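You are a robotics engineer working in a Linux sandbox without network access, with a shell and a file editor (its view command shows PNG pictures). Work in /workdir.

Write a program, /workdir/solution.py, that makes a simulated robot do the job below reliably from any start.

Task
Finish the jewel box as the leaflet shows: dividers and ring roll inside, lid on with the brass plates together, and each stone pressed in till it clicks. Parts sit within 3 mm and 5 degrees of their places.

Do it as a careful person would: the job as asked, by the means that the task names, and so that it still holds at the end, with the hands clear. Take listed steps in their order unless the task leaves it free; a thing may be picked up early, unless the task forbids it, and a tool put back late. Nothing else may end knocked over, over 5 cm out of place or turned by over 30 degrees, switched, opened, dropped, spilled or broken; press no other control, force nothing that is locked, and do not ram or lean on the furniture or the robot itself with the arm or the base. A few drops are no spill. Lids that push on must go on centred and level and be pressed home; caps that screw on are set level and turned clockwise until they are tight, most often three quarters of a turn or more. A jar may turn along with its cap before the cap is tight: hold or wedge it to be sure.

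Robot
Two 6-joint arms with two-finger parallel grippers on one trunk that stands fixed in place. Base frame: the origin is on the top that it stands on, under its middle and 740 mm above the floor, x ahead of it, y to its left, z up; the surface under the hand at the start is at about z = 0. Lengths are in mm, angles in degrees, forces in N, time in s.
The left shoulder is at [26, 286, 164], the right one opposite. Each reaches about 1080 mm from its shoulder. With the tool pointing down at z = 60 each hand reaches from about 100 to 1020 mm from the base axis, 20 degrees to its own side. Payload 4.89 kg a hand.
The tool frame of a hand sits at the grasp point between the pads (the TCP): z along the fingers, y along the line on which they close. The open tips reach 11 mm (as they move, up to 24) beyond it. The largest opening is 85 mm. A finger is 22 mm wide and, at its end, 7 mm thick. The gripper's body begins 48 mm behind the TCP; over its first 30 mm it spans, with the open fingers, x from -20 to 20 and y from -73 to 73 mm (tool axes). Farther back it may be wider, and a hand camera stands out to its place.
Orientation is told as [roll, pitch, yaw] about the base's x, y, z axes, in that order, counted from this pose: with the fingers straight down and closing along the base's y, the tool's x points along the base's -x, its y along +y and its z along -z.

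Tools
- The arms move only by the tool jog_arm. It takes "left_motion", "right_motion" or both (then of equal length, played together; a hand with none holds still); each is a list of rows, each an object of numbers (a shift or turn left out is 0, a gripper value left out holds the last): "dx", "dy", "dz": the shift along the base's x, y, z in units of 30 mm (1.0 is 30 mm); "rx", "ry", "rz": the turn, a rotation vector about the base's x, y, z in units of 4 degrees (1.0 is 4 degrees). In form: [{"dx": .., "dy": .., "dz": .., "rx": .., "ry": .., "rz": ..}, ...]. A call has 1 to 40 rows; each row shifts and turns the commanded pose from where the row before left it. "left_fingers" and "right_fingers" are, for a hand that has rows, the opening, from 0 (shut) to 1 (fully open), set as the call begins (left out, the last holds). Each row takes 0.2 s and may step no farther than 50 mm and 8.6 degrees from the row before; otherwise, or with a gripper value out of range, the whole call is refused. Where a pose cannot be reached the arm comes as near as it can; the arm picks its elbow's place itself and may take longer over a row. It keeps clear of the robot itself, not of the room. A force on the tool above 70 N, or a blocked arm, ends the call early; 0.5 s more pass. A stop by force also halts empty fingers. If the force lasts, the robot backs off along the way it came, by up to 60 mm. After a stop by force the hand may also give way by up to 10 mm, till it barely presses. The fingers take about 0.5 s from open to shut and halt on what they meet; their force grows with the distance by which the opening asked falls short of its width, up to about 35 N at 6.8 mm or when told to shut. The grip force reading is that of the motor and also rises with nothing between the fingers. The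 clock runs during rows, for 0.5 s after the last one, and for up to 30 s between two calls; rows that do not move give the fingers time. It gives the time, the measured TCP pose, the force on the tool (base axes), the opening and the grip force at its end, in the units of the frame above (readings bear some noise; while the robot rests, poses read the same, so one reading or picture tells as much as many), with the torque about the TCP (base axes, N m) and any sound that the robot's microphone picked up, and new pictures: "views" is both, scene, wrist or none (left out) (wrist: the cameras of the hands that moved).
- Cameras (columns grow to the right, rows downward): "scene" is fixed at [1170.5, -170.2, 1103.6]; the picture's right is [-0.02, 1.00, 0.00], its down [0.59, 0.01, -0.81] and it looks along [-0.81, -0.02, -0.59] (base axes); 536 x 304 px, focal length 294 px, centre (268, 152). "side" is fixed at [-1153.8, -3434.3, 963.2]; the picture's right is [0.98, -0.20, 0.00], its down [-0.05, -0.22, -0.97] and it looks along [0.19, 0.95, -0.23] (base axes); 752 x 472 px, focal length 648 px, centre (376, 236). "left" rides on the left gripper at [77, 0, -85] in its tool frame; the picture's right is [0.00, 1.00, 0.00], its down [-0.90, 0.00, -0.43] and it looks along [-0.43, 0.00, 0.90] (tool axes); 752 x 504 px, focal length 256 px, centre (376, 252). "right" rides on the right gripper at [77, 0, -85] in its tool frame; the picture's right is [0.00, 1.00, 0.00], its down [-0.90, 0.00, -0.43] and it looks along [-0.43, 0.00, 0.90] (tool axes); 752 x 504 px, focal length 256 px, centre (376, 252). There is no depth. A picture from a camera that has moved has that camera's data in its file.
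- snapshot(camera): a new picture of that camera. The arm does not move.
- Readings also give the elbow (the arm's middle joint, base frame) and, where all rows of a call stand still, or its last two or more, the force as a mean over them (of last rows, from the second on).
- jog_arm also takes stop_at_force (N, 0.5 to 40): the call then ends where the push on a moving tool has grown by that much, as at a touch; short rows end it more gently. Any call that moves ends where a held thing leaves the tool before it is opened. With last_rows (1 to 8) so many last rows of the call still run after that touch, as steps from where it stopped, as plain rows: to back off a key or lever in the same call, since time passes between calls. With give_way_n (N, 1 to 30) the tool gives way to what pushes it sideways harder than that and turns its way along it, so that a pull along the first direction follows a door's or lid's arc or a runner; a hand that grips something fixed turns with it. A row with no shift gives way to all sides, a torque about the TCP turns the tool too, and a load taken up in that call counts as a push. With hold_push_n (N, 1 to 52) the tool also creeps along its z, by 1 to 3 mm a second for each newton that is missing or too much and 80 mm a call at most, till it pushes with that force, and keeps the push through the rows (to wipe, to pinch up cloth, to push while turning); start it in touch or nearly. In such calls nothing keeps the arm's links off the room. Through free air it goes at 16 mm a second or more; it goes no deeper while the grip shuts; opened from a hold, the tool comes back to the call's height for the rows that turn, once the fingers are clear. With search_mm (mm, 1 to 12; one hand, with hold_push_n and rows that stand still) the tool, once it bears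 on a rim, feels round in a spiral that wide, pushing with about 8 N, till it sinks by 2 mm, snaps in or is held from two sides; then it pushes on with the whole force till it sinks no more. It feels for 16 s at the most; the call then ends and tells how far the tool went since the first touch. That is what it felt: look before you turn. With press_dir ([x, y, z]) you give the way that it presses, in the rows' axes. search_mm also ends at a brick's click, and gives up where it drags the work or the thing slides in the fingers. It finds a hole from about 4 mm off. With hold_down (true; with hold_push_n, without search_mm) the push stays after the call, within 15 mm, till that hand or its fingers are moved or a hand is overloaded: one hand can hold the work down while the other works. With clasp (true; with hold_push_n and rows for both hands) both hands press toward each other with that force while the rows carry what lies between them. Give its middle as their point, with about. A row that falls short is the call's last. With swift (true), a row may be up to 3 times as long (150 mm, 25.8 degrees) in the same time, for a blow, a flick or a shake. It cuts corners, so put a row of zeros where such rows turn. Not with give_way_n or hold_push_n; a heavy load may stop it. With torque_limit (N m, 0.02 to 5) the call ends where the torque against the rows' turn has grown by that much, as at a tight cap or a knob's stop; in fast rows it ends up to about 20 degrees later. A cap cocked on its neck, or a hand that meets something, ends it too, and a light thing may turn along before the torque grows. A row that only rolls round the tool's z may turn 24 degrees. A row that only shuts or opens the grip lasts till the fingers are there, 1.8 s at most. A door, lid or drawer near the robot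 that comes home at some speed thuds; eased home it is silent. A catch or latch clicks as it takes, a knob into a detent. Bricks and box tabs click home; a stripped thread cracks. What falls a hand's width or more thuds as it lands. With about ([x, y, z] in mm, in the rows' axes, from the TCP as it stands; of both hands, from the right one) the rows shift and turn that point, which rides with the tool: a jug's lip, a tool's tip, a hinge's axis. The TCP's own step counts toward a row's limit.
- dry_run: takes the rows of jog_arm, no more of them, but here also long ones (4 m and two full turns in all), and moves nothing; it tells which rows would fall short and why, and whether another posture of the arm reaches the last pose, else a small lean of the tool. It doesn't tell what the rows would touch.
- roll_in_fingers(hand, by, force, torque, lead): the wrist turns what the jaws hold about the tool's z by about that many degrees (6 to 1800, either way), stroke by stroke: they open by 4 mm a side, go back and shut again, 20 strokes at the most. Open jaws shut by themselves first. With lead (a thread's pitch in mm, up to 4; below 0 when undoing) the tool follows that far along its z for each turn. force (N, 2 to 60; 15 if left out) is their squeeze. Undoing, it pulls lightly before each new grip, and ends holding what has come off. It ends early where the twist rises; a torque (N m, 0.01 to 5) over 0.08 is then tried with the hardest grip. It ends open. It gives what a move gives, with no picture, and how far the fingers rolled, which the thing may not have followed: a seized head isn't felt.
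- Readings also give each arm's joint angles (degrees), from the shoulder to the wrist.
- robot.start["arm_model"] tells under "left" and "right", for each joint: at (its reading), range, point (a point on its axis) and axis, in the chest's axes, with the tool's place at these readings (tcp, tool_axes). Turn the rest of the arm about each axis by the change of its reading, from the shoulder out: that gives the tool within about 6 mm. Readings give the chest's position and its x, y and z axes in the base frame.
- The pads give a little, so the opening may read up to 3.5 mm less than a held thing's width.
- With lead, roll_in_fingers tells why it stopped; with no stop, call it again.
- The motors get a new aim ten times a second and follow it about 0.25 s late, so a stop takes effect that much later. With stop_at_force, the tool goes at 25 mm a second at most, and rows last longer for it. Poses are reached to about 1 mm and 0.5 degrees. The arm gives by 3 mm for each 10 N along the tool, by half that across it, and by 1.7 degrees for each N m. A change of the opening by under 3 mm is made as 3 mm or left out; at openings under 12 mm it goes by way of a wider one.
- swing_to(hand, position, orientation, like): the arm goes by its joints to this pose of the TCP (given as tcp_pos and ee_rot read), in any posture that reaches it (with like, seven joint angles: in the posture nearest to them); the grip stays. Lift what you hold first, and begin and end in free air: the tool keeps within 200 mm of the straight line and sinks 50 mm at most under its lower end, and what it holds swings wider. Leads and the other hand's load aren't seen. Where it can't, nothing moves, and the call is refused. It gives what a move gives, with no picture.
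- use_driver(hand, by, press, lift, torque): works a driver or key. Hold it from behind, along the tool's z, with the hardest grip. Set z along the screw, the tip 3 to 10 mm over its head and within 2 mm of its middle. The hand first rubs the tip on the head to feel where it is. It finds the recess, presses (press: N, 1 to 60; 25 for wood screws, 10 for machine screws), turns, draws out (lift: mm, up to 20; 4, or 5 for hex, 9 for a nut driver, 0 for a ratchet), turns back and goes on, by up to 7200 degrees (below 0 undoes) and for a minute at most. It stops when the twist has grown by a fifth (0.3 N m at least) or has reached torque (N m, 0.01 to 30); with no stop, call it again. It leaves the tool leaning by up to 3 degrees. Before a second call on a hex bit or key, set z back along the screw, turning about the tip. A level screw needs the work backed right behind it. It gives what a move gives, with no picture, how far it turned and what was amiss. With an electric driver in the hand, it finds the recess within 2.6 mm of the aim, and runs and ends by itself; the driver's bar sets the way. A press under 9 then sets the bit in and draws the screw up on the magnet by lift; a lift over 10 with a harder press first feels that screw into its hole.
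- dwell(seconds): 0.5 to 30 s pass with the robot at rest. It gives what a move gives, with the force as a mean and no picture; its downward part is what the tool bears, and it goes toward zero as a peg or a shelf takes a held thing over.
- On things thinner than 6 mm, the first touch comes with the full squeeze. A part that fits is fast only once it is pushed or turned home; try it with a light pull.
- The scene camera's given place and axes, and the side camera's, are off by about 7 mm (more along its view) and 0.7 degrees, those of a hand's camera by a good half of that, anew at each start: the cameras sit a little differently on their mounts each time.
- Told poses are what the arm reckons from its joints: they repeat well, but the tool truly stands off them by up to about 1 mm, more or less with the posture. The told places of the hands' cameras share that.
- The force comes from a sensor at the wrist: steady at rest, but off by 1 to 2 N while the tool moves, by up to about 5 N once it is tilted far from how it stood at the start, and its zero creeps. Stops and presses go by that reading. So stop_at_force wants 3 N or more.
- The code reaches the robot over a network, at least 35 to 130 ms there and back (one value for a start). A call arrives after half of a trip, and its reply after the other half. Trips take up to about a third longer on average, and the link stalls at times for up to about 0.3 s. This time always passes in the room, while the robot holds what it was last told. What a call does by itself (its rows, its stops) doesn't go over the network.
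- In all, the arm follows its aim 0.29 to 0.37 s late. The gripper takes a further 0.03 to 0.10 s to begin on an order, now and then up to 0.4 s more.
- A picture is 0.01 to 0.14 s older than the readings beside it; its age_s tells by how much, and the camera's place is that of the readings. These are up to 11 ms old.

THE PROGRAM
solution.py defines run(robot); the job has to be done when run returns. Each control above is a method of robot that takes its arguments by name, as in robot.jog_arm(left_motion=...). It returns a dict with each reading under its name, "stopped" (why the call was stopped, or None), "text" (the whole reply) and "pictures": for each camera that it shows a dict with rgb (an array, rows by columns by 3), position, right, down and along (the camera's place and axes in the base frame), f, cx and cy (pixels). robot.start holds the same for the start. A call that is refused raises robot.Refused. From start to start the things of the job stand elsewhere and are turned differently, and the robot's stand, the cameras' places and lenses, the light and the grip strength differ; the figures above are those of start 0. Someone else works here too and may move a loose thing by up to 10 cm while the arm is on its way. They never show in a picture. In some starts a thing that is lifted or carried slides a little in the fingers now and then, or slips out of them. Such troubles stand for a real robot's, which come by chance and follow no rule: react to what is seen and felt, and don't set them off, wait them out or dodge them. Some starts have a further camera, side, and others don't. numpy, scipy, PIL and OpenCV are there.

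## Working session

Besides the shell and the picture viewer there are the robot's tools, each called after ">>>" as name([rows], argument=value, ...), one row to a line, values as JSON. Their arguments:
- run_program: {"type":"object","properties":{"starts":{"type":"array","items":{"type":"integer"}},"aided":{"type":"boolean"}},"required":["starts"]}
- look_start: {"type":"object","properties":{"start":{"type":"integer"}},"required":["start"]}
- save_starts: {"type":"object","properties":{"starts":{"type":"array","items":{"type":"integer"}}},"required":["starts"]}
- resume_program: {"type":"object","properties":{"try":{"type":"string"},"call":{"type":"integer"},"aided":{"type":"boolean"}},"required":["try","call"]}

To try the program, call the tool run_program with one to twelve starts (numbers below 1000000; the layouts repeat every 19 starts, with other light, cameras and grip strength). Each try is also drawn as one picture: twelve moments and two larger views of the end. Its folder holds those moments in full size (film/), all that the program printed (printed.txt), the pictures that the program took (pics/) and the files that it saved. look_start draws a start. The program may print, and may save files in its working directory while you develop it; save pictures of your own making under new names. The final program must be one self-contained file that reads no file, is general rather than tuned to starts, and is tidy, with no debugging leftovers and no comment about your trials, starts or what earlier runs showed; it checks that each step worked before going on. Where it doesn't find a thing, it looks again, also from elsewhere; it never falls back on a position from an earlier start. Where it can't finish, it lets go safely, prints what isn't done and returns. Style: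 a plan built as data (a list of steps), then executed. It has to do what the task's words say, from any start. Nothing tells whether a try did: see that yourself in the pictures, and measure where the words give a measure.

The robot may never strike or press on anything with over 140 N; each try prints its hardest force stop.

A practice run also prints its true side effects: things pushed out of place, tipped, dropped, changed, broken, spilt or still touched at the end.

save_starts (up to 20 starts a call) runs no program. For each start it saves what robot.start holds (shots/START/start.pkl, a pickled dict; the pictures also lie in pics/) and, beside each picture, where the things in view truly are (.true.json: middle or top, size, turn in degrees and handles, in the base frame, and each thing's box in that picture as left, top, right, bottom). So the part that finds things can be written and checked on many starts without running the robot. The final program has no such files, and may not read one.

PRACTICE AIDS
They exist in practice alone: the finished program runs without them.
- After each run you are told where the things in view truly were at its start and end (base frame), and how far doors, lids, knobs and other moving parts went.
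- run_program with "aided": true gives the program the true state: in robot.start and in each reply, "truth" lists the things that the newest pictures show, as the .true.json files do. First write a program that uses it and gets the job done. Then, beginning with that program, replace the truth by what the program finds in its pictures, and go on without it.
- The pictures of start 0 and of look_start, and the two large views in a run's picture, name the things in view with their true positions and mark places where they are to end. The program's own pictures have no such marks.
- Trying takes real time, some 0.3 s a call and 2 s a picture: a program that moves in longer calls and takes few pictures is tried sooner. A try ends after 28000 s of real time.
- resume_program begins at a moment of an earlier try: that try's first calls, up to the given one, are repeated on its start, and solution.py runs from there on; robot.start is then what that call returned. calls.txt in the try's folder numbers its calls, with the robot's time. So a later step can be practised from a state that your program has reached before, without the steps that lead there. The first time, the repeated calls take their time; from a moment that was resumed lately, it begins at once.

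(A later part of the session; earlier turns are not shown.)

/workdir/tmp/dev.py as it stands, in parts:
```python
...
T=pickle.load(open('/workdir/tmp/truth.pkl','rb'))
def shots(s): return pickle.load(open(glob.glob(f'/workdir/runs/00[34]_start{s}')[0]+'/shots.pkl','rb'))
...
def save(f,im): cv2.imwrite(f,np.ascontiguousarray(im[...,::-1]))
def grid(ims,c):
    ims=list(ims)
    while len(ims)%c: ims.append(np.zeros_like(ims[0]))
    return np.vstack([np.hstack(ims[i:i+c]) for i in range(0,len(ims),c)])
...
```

```bash
cd /workdir; cat tmp/explore_head.py; echo ------; cat tmp/dev.py; echo ------; cat tmp/fit0.py; echo -----; cat tmp/mont.py
```

```text
import numpy as np, pickle
from scipy.spatial.transform import Rotation as Rot
R0=np.diag([-1.,1,-1])
def rot(rpy): return Rot.from_euler('xyz',rpy,degrees=True).as_matrix()@R0
def Rz(a): return Rot.from_euler('z',a,degrees=True).as_matrix()
class X:
    def __init__(s,robot):
        s.r=robot; s.st=dict(robot.start); s.shots=[]; s.truth={t['name']:t for t in robot.start.get('truth',[]) if t['centre'][1]>-520}; s.log=open('log.txt','w')
    def p(s,*a): print(*a,file=s.log,flush=True)
    def jog(s,**kw):
        r=s.r.jog_arm(**kw); s.st.update(r); return r
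    def go(s,h,p,rpy,step=45,hold=2,f=None,**kw):
        st=s.st; p0=np.array(st[h+'_tcp_pos']); Ra=rot(st[h+'_ee_rot']); Rb=rot(rpy)
        d=np.array(p)-p0; w=Rot.from_matrix(Rb@Ra.T).as_rotvec(degrees=True)
        n=int(max(np.linalg.norm(d)/step,np.linalg.norm(w)/8))+1
        rows=[dict(zip(('dx','dy','dz','rx','ry','rz'),map(float,np.r_[d/n/30,w/n/4])))]*n+[{'dx':0.}]*hold
        if f is not None: kw[h+'_fingers']=f/85
        r=s.jog(**{h+'_motion':rows},**kw)
        s.p(h,np.round(p,1),np.round(rpy,1),'->',r[h+'_tcp_pos'],r[h+'_ee_rot'],r['stopped'],r[h+'_wrist_force'],r[h+'_width'],r[h+'_gripper_force'],r['t'],r.get('sound',''))
        return r
    def grip(s,h,w,n=5):
        r=s.jog(**{h+'_motion':[{'dx':0.}]*n,h+'_fingers':w/85}); s.p('grip',w,r[h+'_width'],r[h+'_gripper_force'],r[h+'_wrist_force'],r['stopped']); return r
    def snap(s,h,tag):
        r=s.r.snapshot(camera=h); s.shots.append(dict(tag=tag,hand=h,pic=r['pictures'][h],truth=r.get('truth'),st={k:v for k,v in s.st.items() if k not in('pictures','truth','text')}))
        for t in r.get('truth',[]):
            if t['centre'][1]>-520: s.truth[t['name']]=t
    def up(s,h,z=340):
        p=list(s.st[h+'_tcp_pos']); p[2]=z; s.go(h,p,s.st[h+'_ee_rot'])
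    def look(s,h,c,yaw,pitch,dist,tag,off=-8):
        R=rot([0,pitch,yaw]); a=np.radians(25.4+off); cam=np.array(c)-dist*R@[-np.sin(a),0,np.cos(a)]
        s.go(h,cam-R@[76.7,0,-84.8],[0,pitch,yaw]); s.snap(h,tag)
    def end(s): pickle.dump(s.shots,open('shots.pkl','wb'))
------
import pickle,glob,numpy as np,cv2
from scipy.spatial.transform import Rotation as Rot
T=pickle.load(open('/workdir/tmp/truth.pkl','rb'))
def shots(s): return pickle.load(open(glob.glob(f'/workdir/runs/00[34]_start{s}')[0]+'/shots.pkl','rb'))
def proj(p,P):
    d=np.asarray(P,float)-p['position']; z=d@p['along']
    return np.stack([p['cx']+p['f']*(d@p['right'])/z,p['cy']+p['f']*(d@p['down'])/z],-1)
def rect(p,o,ex,ey,w,h,k):
    u,v=np.meshgrid(np.arange(int(w*k))/k,np.arange(int(h*k))/k)
    uv=proj(p,np.asarray(o)+u[...,None]*np.asarray(ex)+v[...,None]*np.asarray(ey)).astype(np.float32)-0.5
    return cv2.remap(p['rgb'],uv[...,0],uv[...,1],cv2.INTER_CUBIC)
def save(f,im): cv2.imwrite(f,np.ascontiguousarray(im[...,::-1]))
def grid(ims,c):
    ims=list(ims)
    while len(ims)%c: ims.append(np.zeros_like(ims[0]))
    return np.vstack([np.hstack(ims[i:i+c]) for i in range(0,len(ims),c)])
def Rz(a): return Rot.from_euler('z',a,degrees=True).as_matrix()
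------
from dev import *
from scipy.optimize import least_squares
def camof(p,c):
    R=np.stack([p['right'],p['down'],p['along']],1); u,_,v=np.linalg.svd(R); R=u@v
    return R@Rot.from_rotvec(np.radians(c[3:6])).as_matrix(), p['position']+R@c[:3], p['f']*(1+c[6]/100), c[7]/100
def pr(p,c,P):
    R,t,f,k=camof(p,c); q=(P-t)@R; n=q[...,:2]/q[...,2:]; n=n*(1+k*(n**2).sum(-1,keepdims=True))
    return n*f+[p['cx']-.5,p['cy']-.5]
def loop(pts,step=4,trim=3):
    P=[];D=[]
    for a,b in zip(pts,pts[1:]+pts[:1]):
        a=np.array(a,float);b=np.array(b,float);l=np.linalg.norm(b-a)
        for s in np.arange(trim,l-trim+.01,step): P.append(a+(b-a)*s/l);D.append((b-a)/l)
    return np.array(P),np.array(D)
def rectl(a,b,z): return [(-a,-b,z),(a,-b,z),(a,b,z),(-a,b,z)]
def search(p,uv,n,r):
    s=np.arange(-r-2,r+2.01,.5); t=np.array([-n[:,1],n[:,0]]).T; im=p['rgb'].astype(np.float32)
    prof=0
    for o in(-2,-1,0,1,2):
        q=(uv[:,None]+s[None,:,None]*n[:,None]+o*t[:,None]).astype(np.float32)
        prof=prof+cv2.remap(im,q[...,0],q[...,1],cv2.INTER_LINEAR)/5
    g=np.linalg.norm(prof[:,4:]-prof[:,:-4],axis=2); s=s[2:-2]
    w=g*np.exp(-.5*(s/r)**2); w[:,[0,-1]]=0; pk=(g>=np.roll(g,1,1))&(g>=np.roll(g,-1,1)); k=np.argmax(w*pk,1).clip(1,len(s)-2); i=np.arange(len(k))
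    a,b,c=g[i,k-1],g[i,k],g[i,k+1]; d=s[k]+.5*np.clip(.5*(a-c)/np.minimum(a-2*b+c,-1e-6),-1,1)
    return d,b
def free(uv): return (uv[:,0]>12)&(uv[:,0]<740)&(uv[:,1]>12)&((uv[:,1]<280)|((abs(uv[:,0]-376)<75)&(uv[:,1]<425)))
if __name__=='__main__':
  sh=pickle.load(open('../runs/005_start4/shots.pkl','rb'))
  V=[x['pic'] for x in sh if x['tag']=='box']
  def model(g):
    a=loop(rectl(80,55,42));b=loop(rectl(72,47,42)); P=np.vstack([a[0]*[g[0]/80,g[1]/55,1],b[0]*[g[2]/72,g[3]/47,1]]);P[:,2]=g[4]
    return P,np.vstack([a[1],b[1]])
  for name,fr in (('6dof',[0,1,2,3,4,5,8,9,10]),('+geom',[0,1,2,3,4,5,8,9,10,11,12,13,14]),('+f',[0,1,2,3,4,5,6,8,9,10,11,12,13,14]),('+f,k',[0,1,2,3,4,5,6,7,8,9,10,11,12,13,14])):
    x=np.r_[np.zeros(8),335,82,-95,80,55,72,47,42.]
    for r in (10,7,4,3,2,2):
        obs=[]
        for p in V:
            P,D=model(x[11:]);W=P@Rz(x[10]).T+[x[8],x[9],0];uv=pr(p,x,W);t=pr(p,x,W+D@Rz(x[10]).T)-uv;t/=np.linalg.norm(t,axis=1)[:,None];n=np.c_[t[:,1],-t[:,0]]
            d,g=search(p,uv,n,r);ok=free(uv)&(g>12)
            if r>5: ok&=np.arange(len(P))<len(loop(rectl(80,55,42))[0])
            obs.append((ok,uv+d[:,None]*n,n))
        def res(y,split=False):
            z=x.copy();z[fr]=y;P,D=model(z[11:]);W=P@Rz(z[10]).T+[z[8],z[9],0]
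            o=[((pr(p,z,W)-u)*n).sum(1)[ok] for p,(ok,u,n) in zip(V,obs)]
            return o if split else np.r_[np.concatenate(o),(z[11:15]-[80,55,72,47])*(30 if r>5 else .01)]
        s=least_squares(res,x[fr],loss='cauchy',f_scale=r/6);x[fr]=s.x
    print(name,np.round(x,2),'\n  ',[round(float(np.median(abs(o))),2) for o in res(s.x,1)])
    if name=='6dof': np.save('cal4.npy',x)
-----
import sys
from PIL import Image, ImageDraw
def mont(files,out,cols=2,scale=1.0,rot=False,crop=None):
    ims=[Image.open(f).convert('RGB') for f in files]
    if crop: ims=[i.crop(crop) for i in ims]
    if rot: ims=[i.rotate(180) for i in ims]
    w,h=int(ims[0].width*scale),int(ims[0].height*scale)
    W=Image.new('RGB',(w*cols,h*((len(ims)+cols-1)//cols)))
    for k,(i,f) in enumerate(zip(ims,files)):
        i=i.resize((w,h),Image.LANCZOS); ImageDraw.Draw(i).text((3,3),f.split('/')[-1],fill=(255,255,0)); W.paste(i,(w*(k%cols),h*(k//cols)))
    W.save(out)
```

```bash
cd /workdir/tmp; cat > v1.py <<'E'
from dev import *
sh=shots(0)
for x in sh: print(x['tag'],x['hand'],x['st'][x['hand']+'_tcp_pos'],x['st'][x['hand']+'_ee_rot'])
for t in T[0]: print(t)
save('a.png',grid([x['pic']['rgb'] for x in sh],2))
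print({k:v for k,v in sh[0]['pic'].items() if k!='rgb'})
print(sh[0]['st'].keys())
E
python v1.py
```

```text
survey right [430.0, -450.4, 339.4] [0.0, -0.1, -0.1]
survey left [430.3, 330.2, 339.9] [0.0, 0.0, 0.0]
survey left [429.9, 60.1, 339.6] [0.0, 0.0, 0.0]
survey left [260.1, 129.8, 340.4] [0.0, 0.0, 0.0]
survey right [429.6, -179.8, 340.1] [0.0, -0.1, -0.1]
survey right [260.3, -170.1, 340.3] [0.1, -0.1, -0.1]
{'name': 'jewel box', 'centre': [365.0, 87.0, 21.0], 'size': [160.0, 110.0, 42.0], 'yaw': -160.0, 'tilt': 0, 'foot_top_z': [0.0, 42.0]}
{'name': 'short divider', 'centre': [394.0, 314.0, 17.0], 'size': [93.0, 6.0, 25.0], 'yaw': -106.0, 'tilt': 0, 'foot_top_z': [4.0, 29.0]}
{'name': 'long divider', 'centre': [444.0, 300.0, 17.0], 'size': [143.0, 6.0, 25.0], 'yaw': -106.0, 'tilt': 0, 'foot_top_z': [4.0, 29.0]}
{'name': 'ring roll', 'centre': [194.0, 144.0, 12.0], 'size': [80.0, 36.0, 24.0], 'yaw': 101.0, 'tilt': 0, 'foot_top_z': [0.0, 24.0]}
{'name': 'jewel box lid', 'centre': [435.0, -199.0, 23.0], 'size': [160.0, 110.0, 46.0], 'yaw': -92.0, 'tilt': 0, 'foot_top_z': [0.0, 46.0]}
{'name': 'oval stone', 'centre': [413.0, -333.0, 8.0], 'size': [22.0, 32.0, 16.0], 'yaw': -126.0, 'tilt': 0, 'foot_top_z': [0.0, 16.0]}
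{'name': 'round stone', 'centre': [339.0, -211.0, 11.0], 'size': [21.0, 21.0, 16.0], 'yaw': 97.0, 'tilt': 25, 'foot_top_z': [-1.0, 23.0]}
{'name': 'round stone', 'centre': [359.0, -338.0, 8.0], 'size': [21.0, 21.0, 16.0], 'yaw': 150.0, 'tilt': 0, 'foot_top_z': [0.0, 16.0]}
{'name': 'square stone', 'centre': [331.0, -34.0, 7.0], 'size': [19.0, 19.0, 14.0], 'yaw': 4.0, 'tilt': 0, 'foot_top_z': [0.0, 15.0]}
{'name': 'leaflet', 'centre': [611.0, 0.0, 133.0], 'size': [420.0, 193.0, 265.0], 'yaw': -88.0, 'tilt': 0, 'foot_top_z': [0.0, 265.0]}
{'name': 'scrap tray', 'centre': [415.0, -590.0, 11.0], 'size': [110.0, 90.0, 22.0], 'yaw': -90.0, 'tilt': 0, 'foot_top_z': [0.0, 22.0]}
{'name': 'candle cup', 'centre': [355.0, -790.0, 189.0], 'size': [30.0, 30.0, 40.0], 'yaw': -90.0, 'tilt': 0, 'foot_top_z': [169.0, 209.0]}
{'name': 'drip pan', 'centre': [355.0, -790.0, 170.0], 'size': [56.0, 56.0, 14.0], 'yaw': -90.0, 'tilt': 0, 'foot_top_z': [163.0, 177.0]}
{'name': 'purple cone bead', 'centre': [355.0, -790.0, 153.0], 'size': [30.0, 30.0, 20.0], 'yaw': -90.0, 'tilt': 0, 'foot_top_z': [143.0, 163.0]}
{'name': 'cracked bead', 'centre': [285.0, -630.0, 15.0], 'size': [36.0, 36.0, 30.0], 'yaw': -90.0, 'tilt': 0, 'foot_top_z': [0.0, 30.0]}
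{'name': 'divider rack', 'centre': [419.0, 307.0, 6.0], 'size': [100.0, 90.0, 12.0], 'yaw': -106.0, 'tilt': 0, 'foot_top_z': [0.0, 12.0]}
{'name': 'oval stone', 'centre': [159.0, -8.0, 8.0], 'size': [22.0, 32.0, 16.0], 'yaw': -144.0, 'tilt': 0, 'foot_top_z': [0.0, 16.0]}
{'name': 'square stone', 'centre': [176.0, -109.0, 7.0], 'size': [19.0, 19.0, 14.0], 'yaw': -130.0, 'tilt': 0, 'foot_top_z': [0.0, 15.0]}
{'name': 'stone board', 'centre': [273.0, -190.0, 3.0], 'size': [180.0, 120.0, 6.0], 'yaw': -90.0, 'tilt': 0, 'foot_top_z': [0.0, 6.0]}
{'position': array([ 353.6, -450.2,  424.2]), 'right': array([ 2.5e-03,  1.0e+00, -3.0e-04]), 'down': array([ 0.9023, -0.0021,  0.4312]), 'along': array([ 0.4312, -0.0013, -0.9023]), 'f': 256.5, 'cx': 376.0, 'cy': 252.0, 'age_s': 0.122}
dict_keys(['stopped', 't', 'left_tcp_pos', 'left_ee_rot', 'left_wrist_force', 'left_moment', 'left_width', 'left_gripper_force', 'left_joint angles', 'left_elbow', 'right_tcp_pos', 'right_ee_rot', 'right_wrist_force', 'right_moment', 'right_width', 'right_gripper_force', 'right_joint angles', 'right_elbow', 'chest position', 'chest axes', 'arm_model', 'left_mean force', 'right_mean force', "left joints allow a turn about the tool's z of", "right joints allow a turn about the tool's z of"])
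```

View /workdir/tmp/a.png

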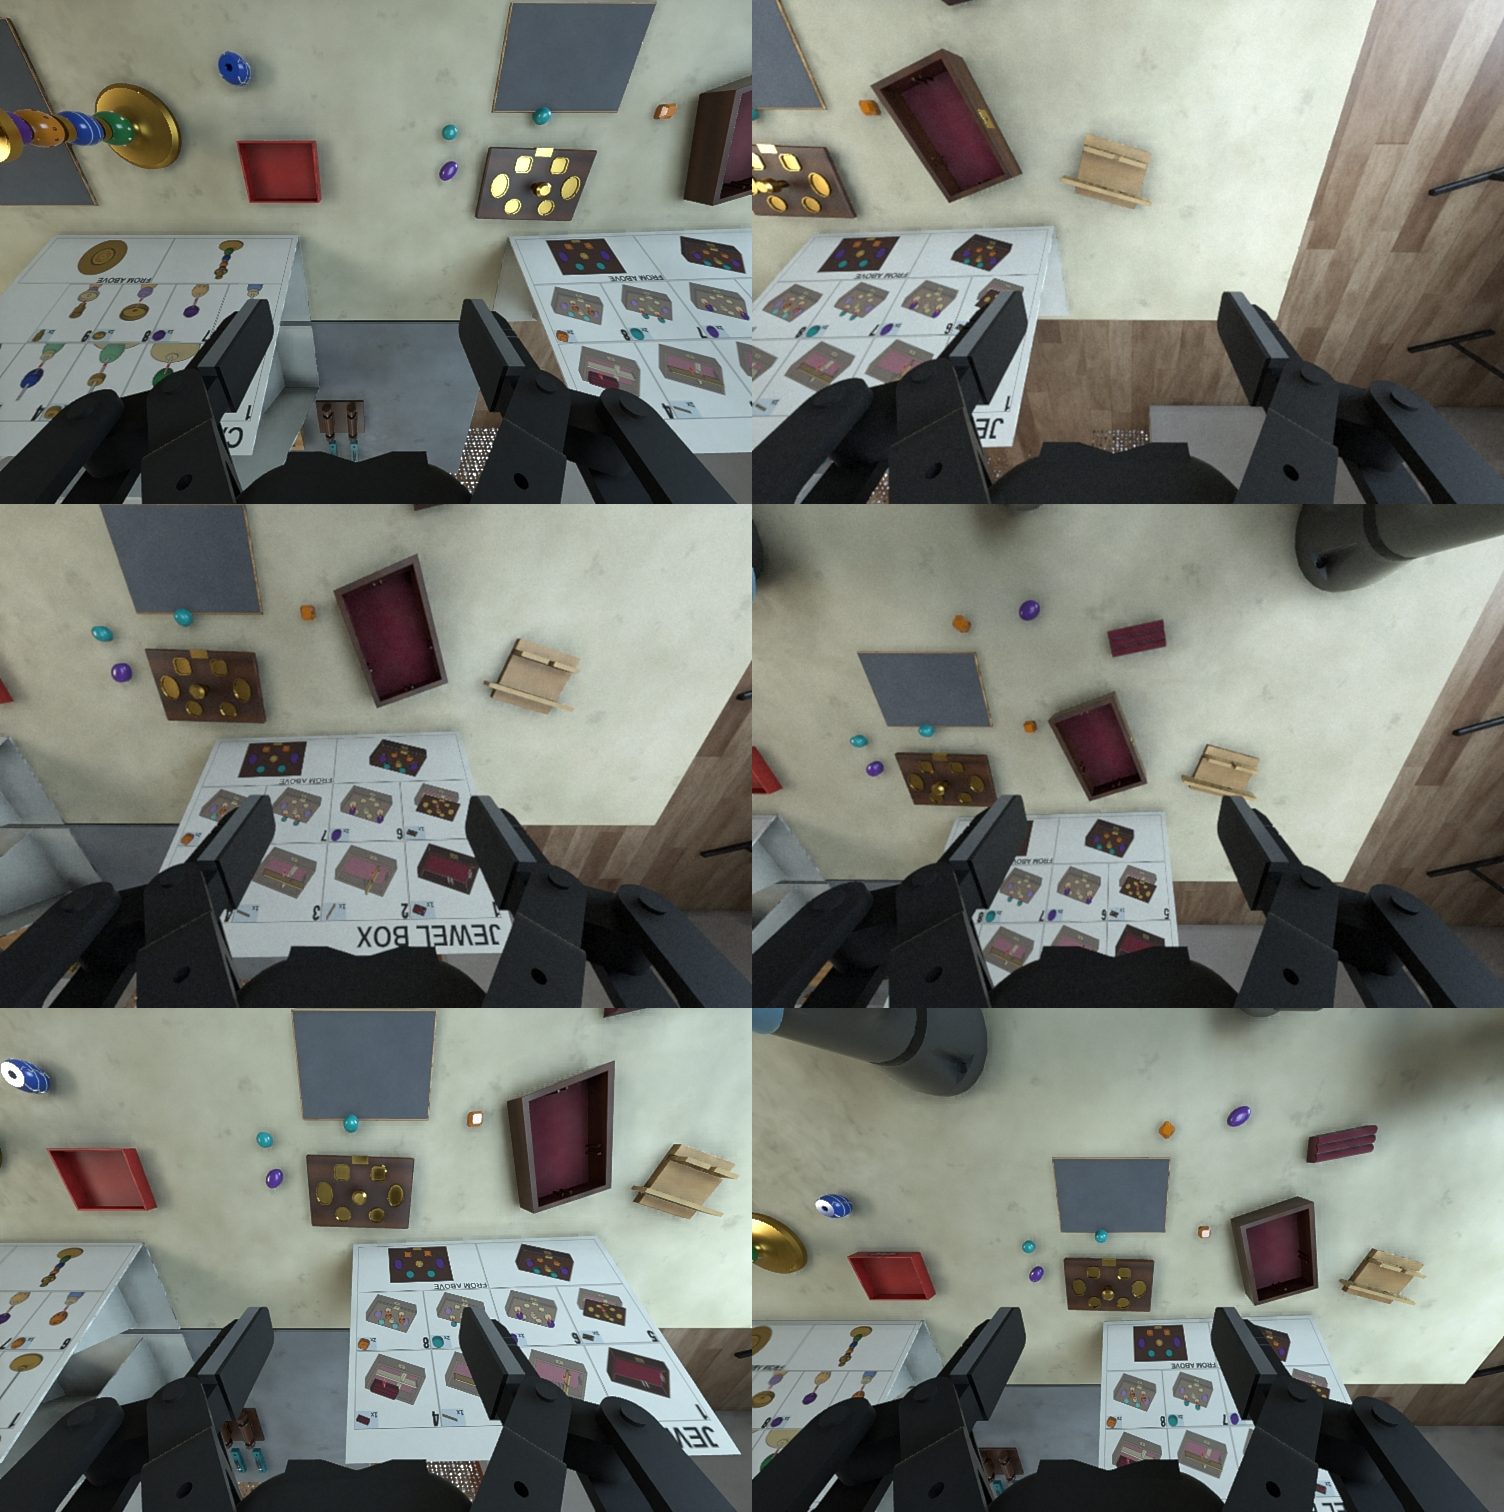

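```bash
cd /workdir/tmp; cat > v1.py <<'E'
from dev import *
ims=[]
for s in range(19):
    sh=shots(s)
    im=sh[3 if s%2 else 5]['pic']['rgb'][:330]
    im=cv2.resize(im,None,fx=.66,fy=.66,interpolation=cv2.INTER_AREA); cv2.putText(im,str(s),(3,14),0,.5,(255,255,0)); ims.append(im)
save('a.png',grid(ims,3))
E
python v1.py
```

```text
(no output)
```

View /workdir/tmp/a.png

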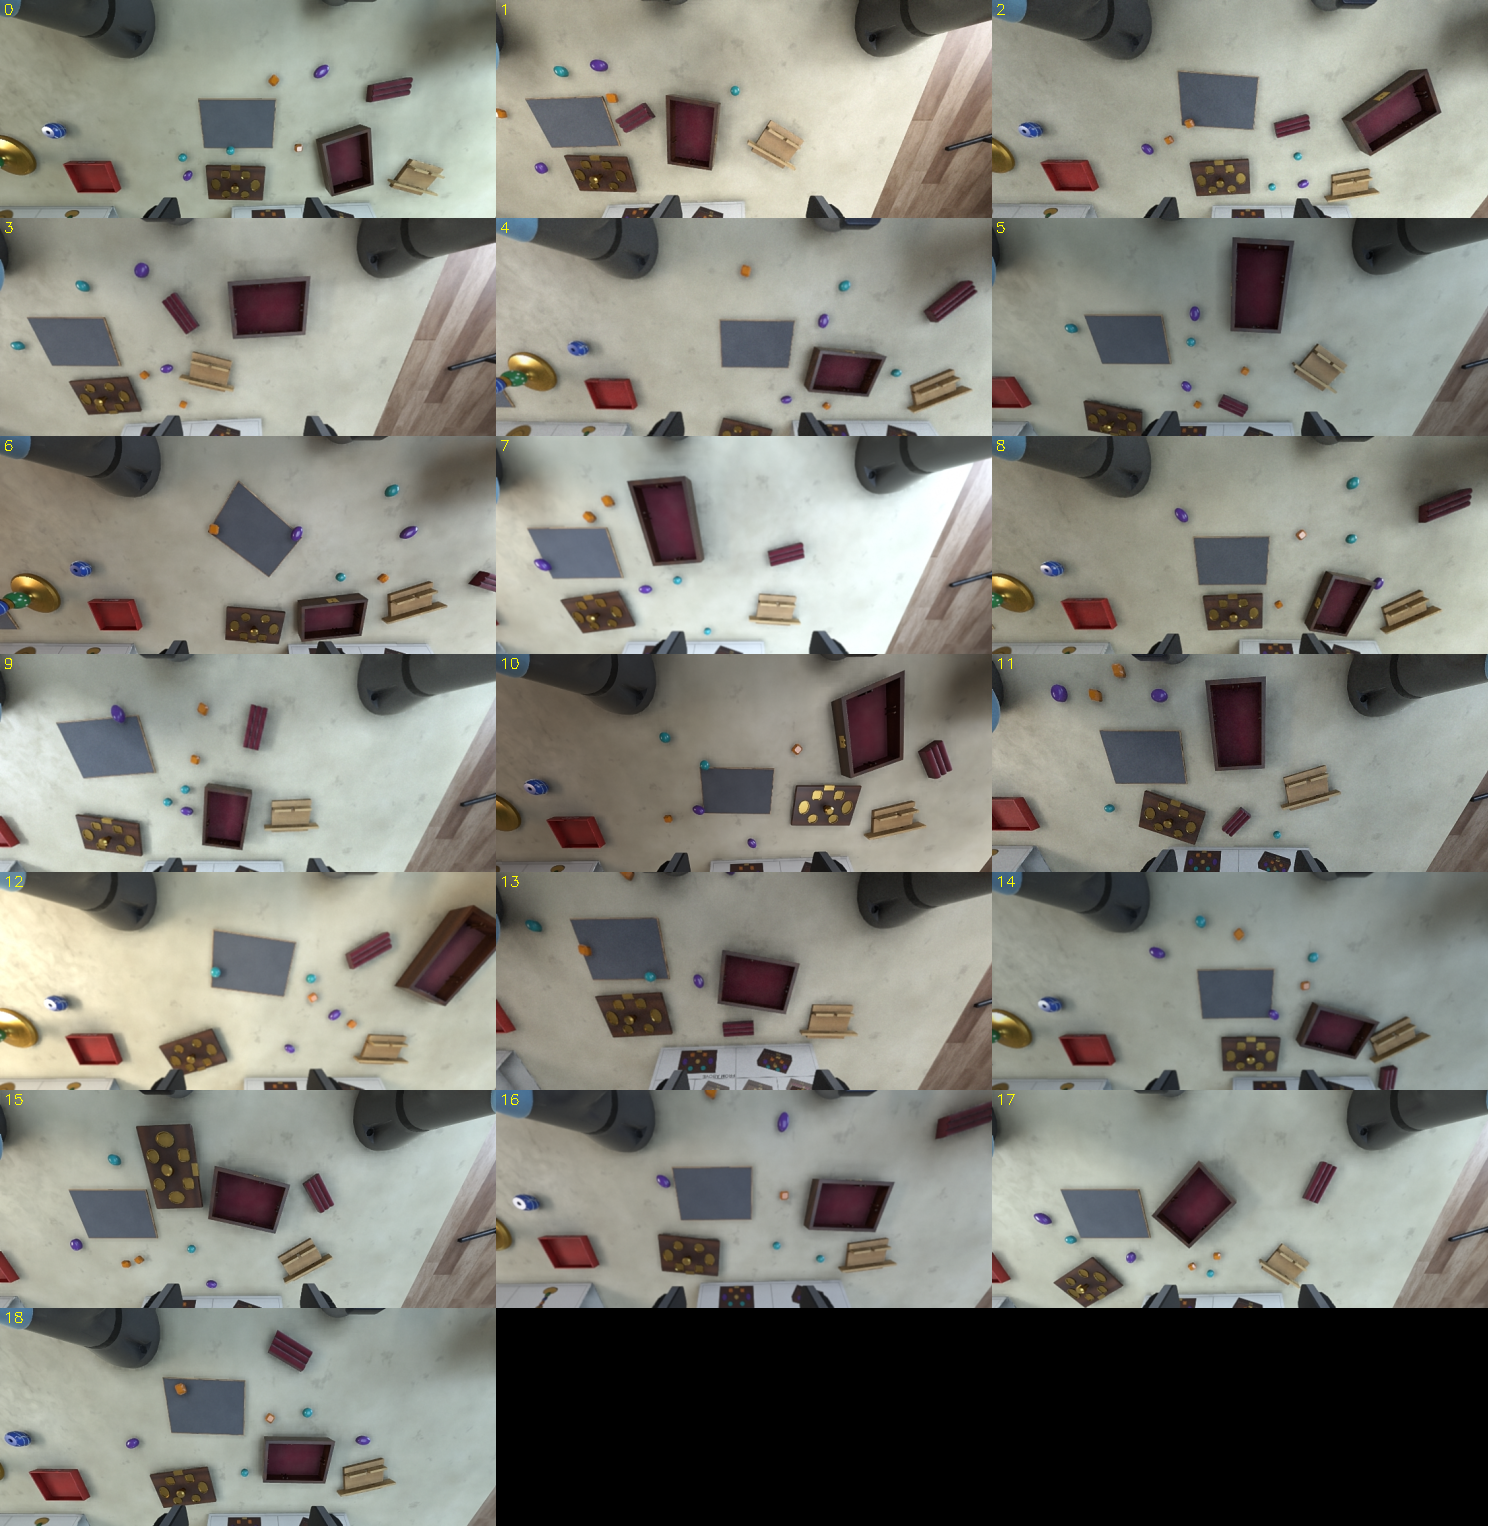

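```bash
cd /workdir/tmp; cat > v1.py <<'E'
from dev import *
sh=pickle.load(open('../runs/005_start4/shots.pkl','rb'))
print([x['tag'] for x in sh])
sh2=pickle.load(open('../runs/006_start4/shots.pkl','rb'))
print([x['tag'] for x in sh2])
ims=[x['pic']['rgb'][70:370,176:576] for x in sh if x['tag'] in('rack','box')]
save('a.png',grid(ims,4))
E
python v1.py
```

```text
['leaf', 'leaf', 'leaf', 'box', 'box', 'box', 'box', 'box', 'box', 'box', 'box', 'box', 'box', 'rack', 'rack', 'rack', 'rack', 'rack', 'rack', 'lid', 'lid', 'lid', 'lid', 'lid', 'lid', 'lid', 'oval', 'oval', 'oval', 'oval', 'square', 'square', 'square', 'round', 'round', 'round', 'round', 'fingers0', 'fingers20', 'fingers40', 'fingers60', 'fingers85', 'grip', 'grip', 'grip', 'grip']
['held', 'over', 'down', 'after', 'held', 'over', 'down', 'after', 'held', 'over', 'down', 'after', 'held', 'over', 'down', 'after', 'held', 'over', 'down', 'after', 'after', 'held', 'over', 'down', 'after', 'after', 'held', 'over', 'down', 'after', 'after']
```

View /workdir/tmp/a.png

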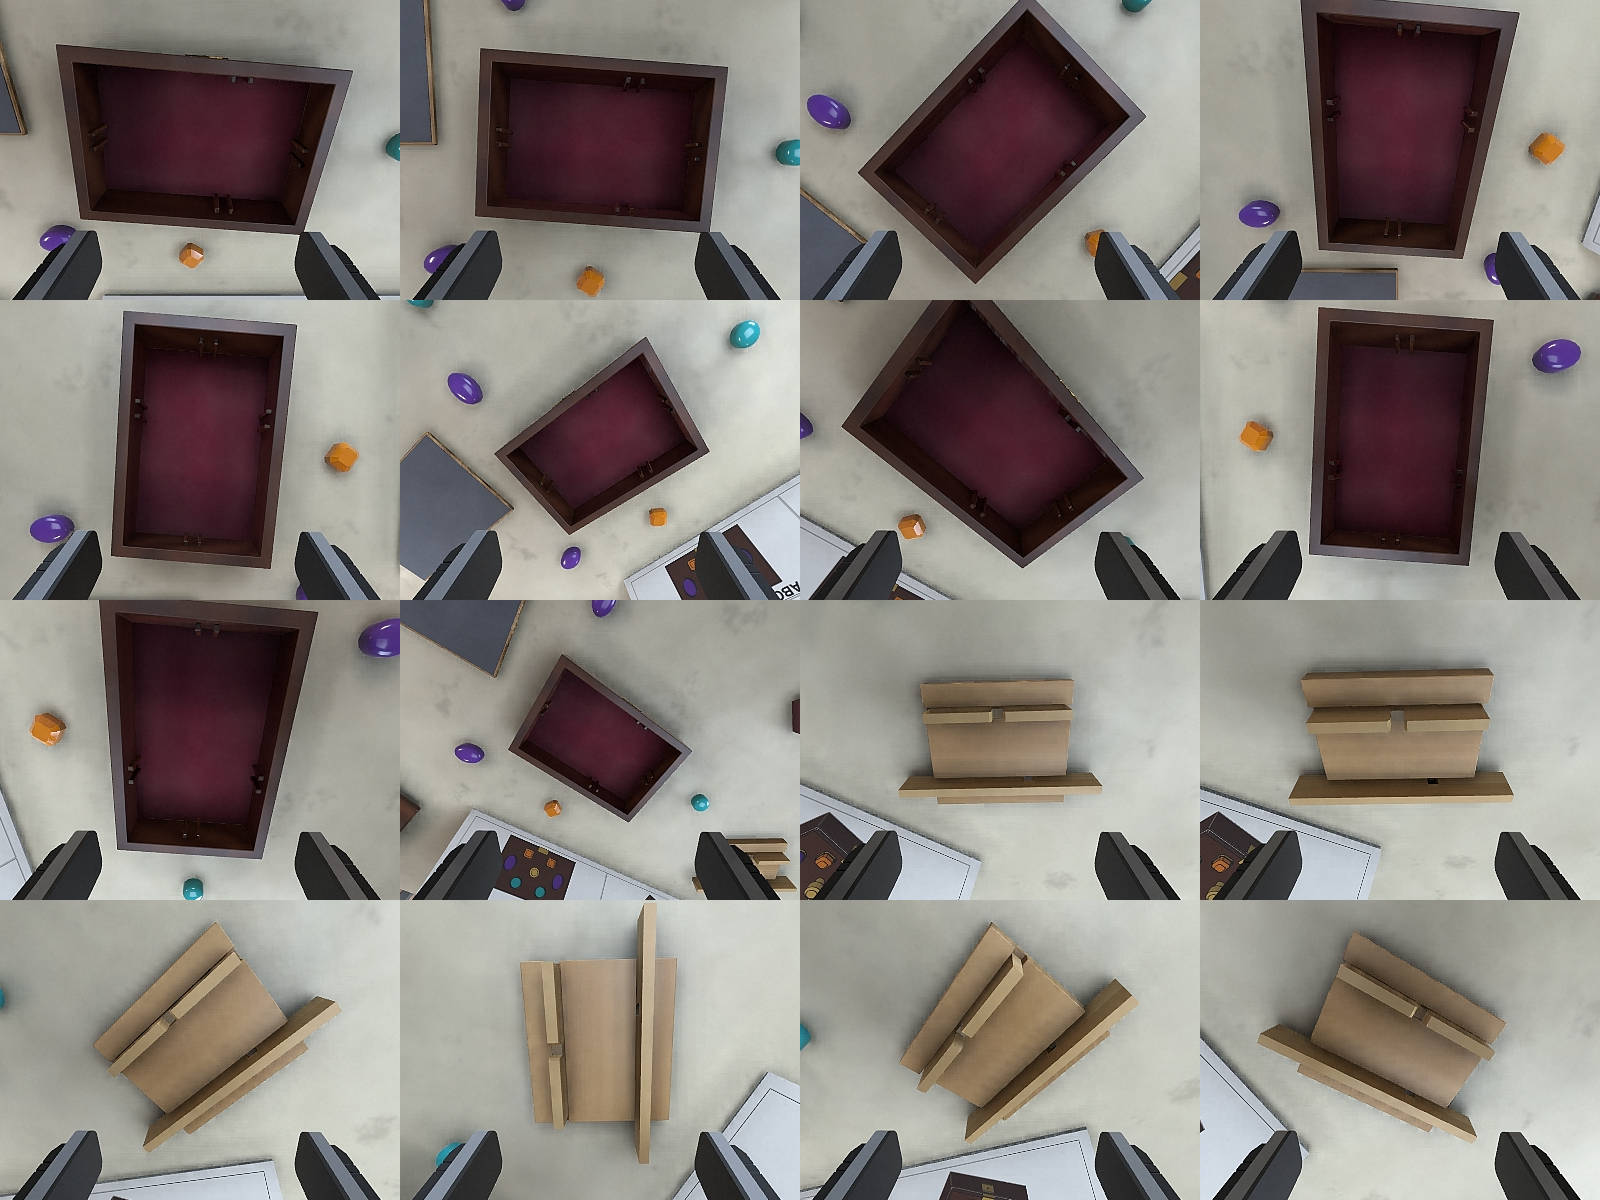

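```bash
cd /workdir/tmp; cat > v1.py <<'E'
from dev import *
sh2=pickle.load(open('../runs/006_start4/shots.pkl','rb'))
ims=[x['pic']['rgb'][130:470,186:566] for x in sh2 if x['tag'] in('held','over','after')]
save('a.png',grid(ims[:16],4))
E
python v1.py
```

```text
(no output)
```

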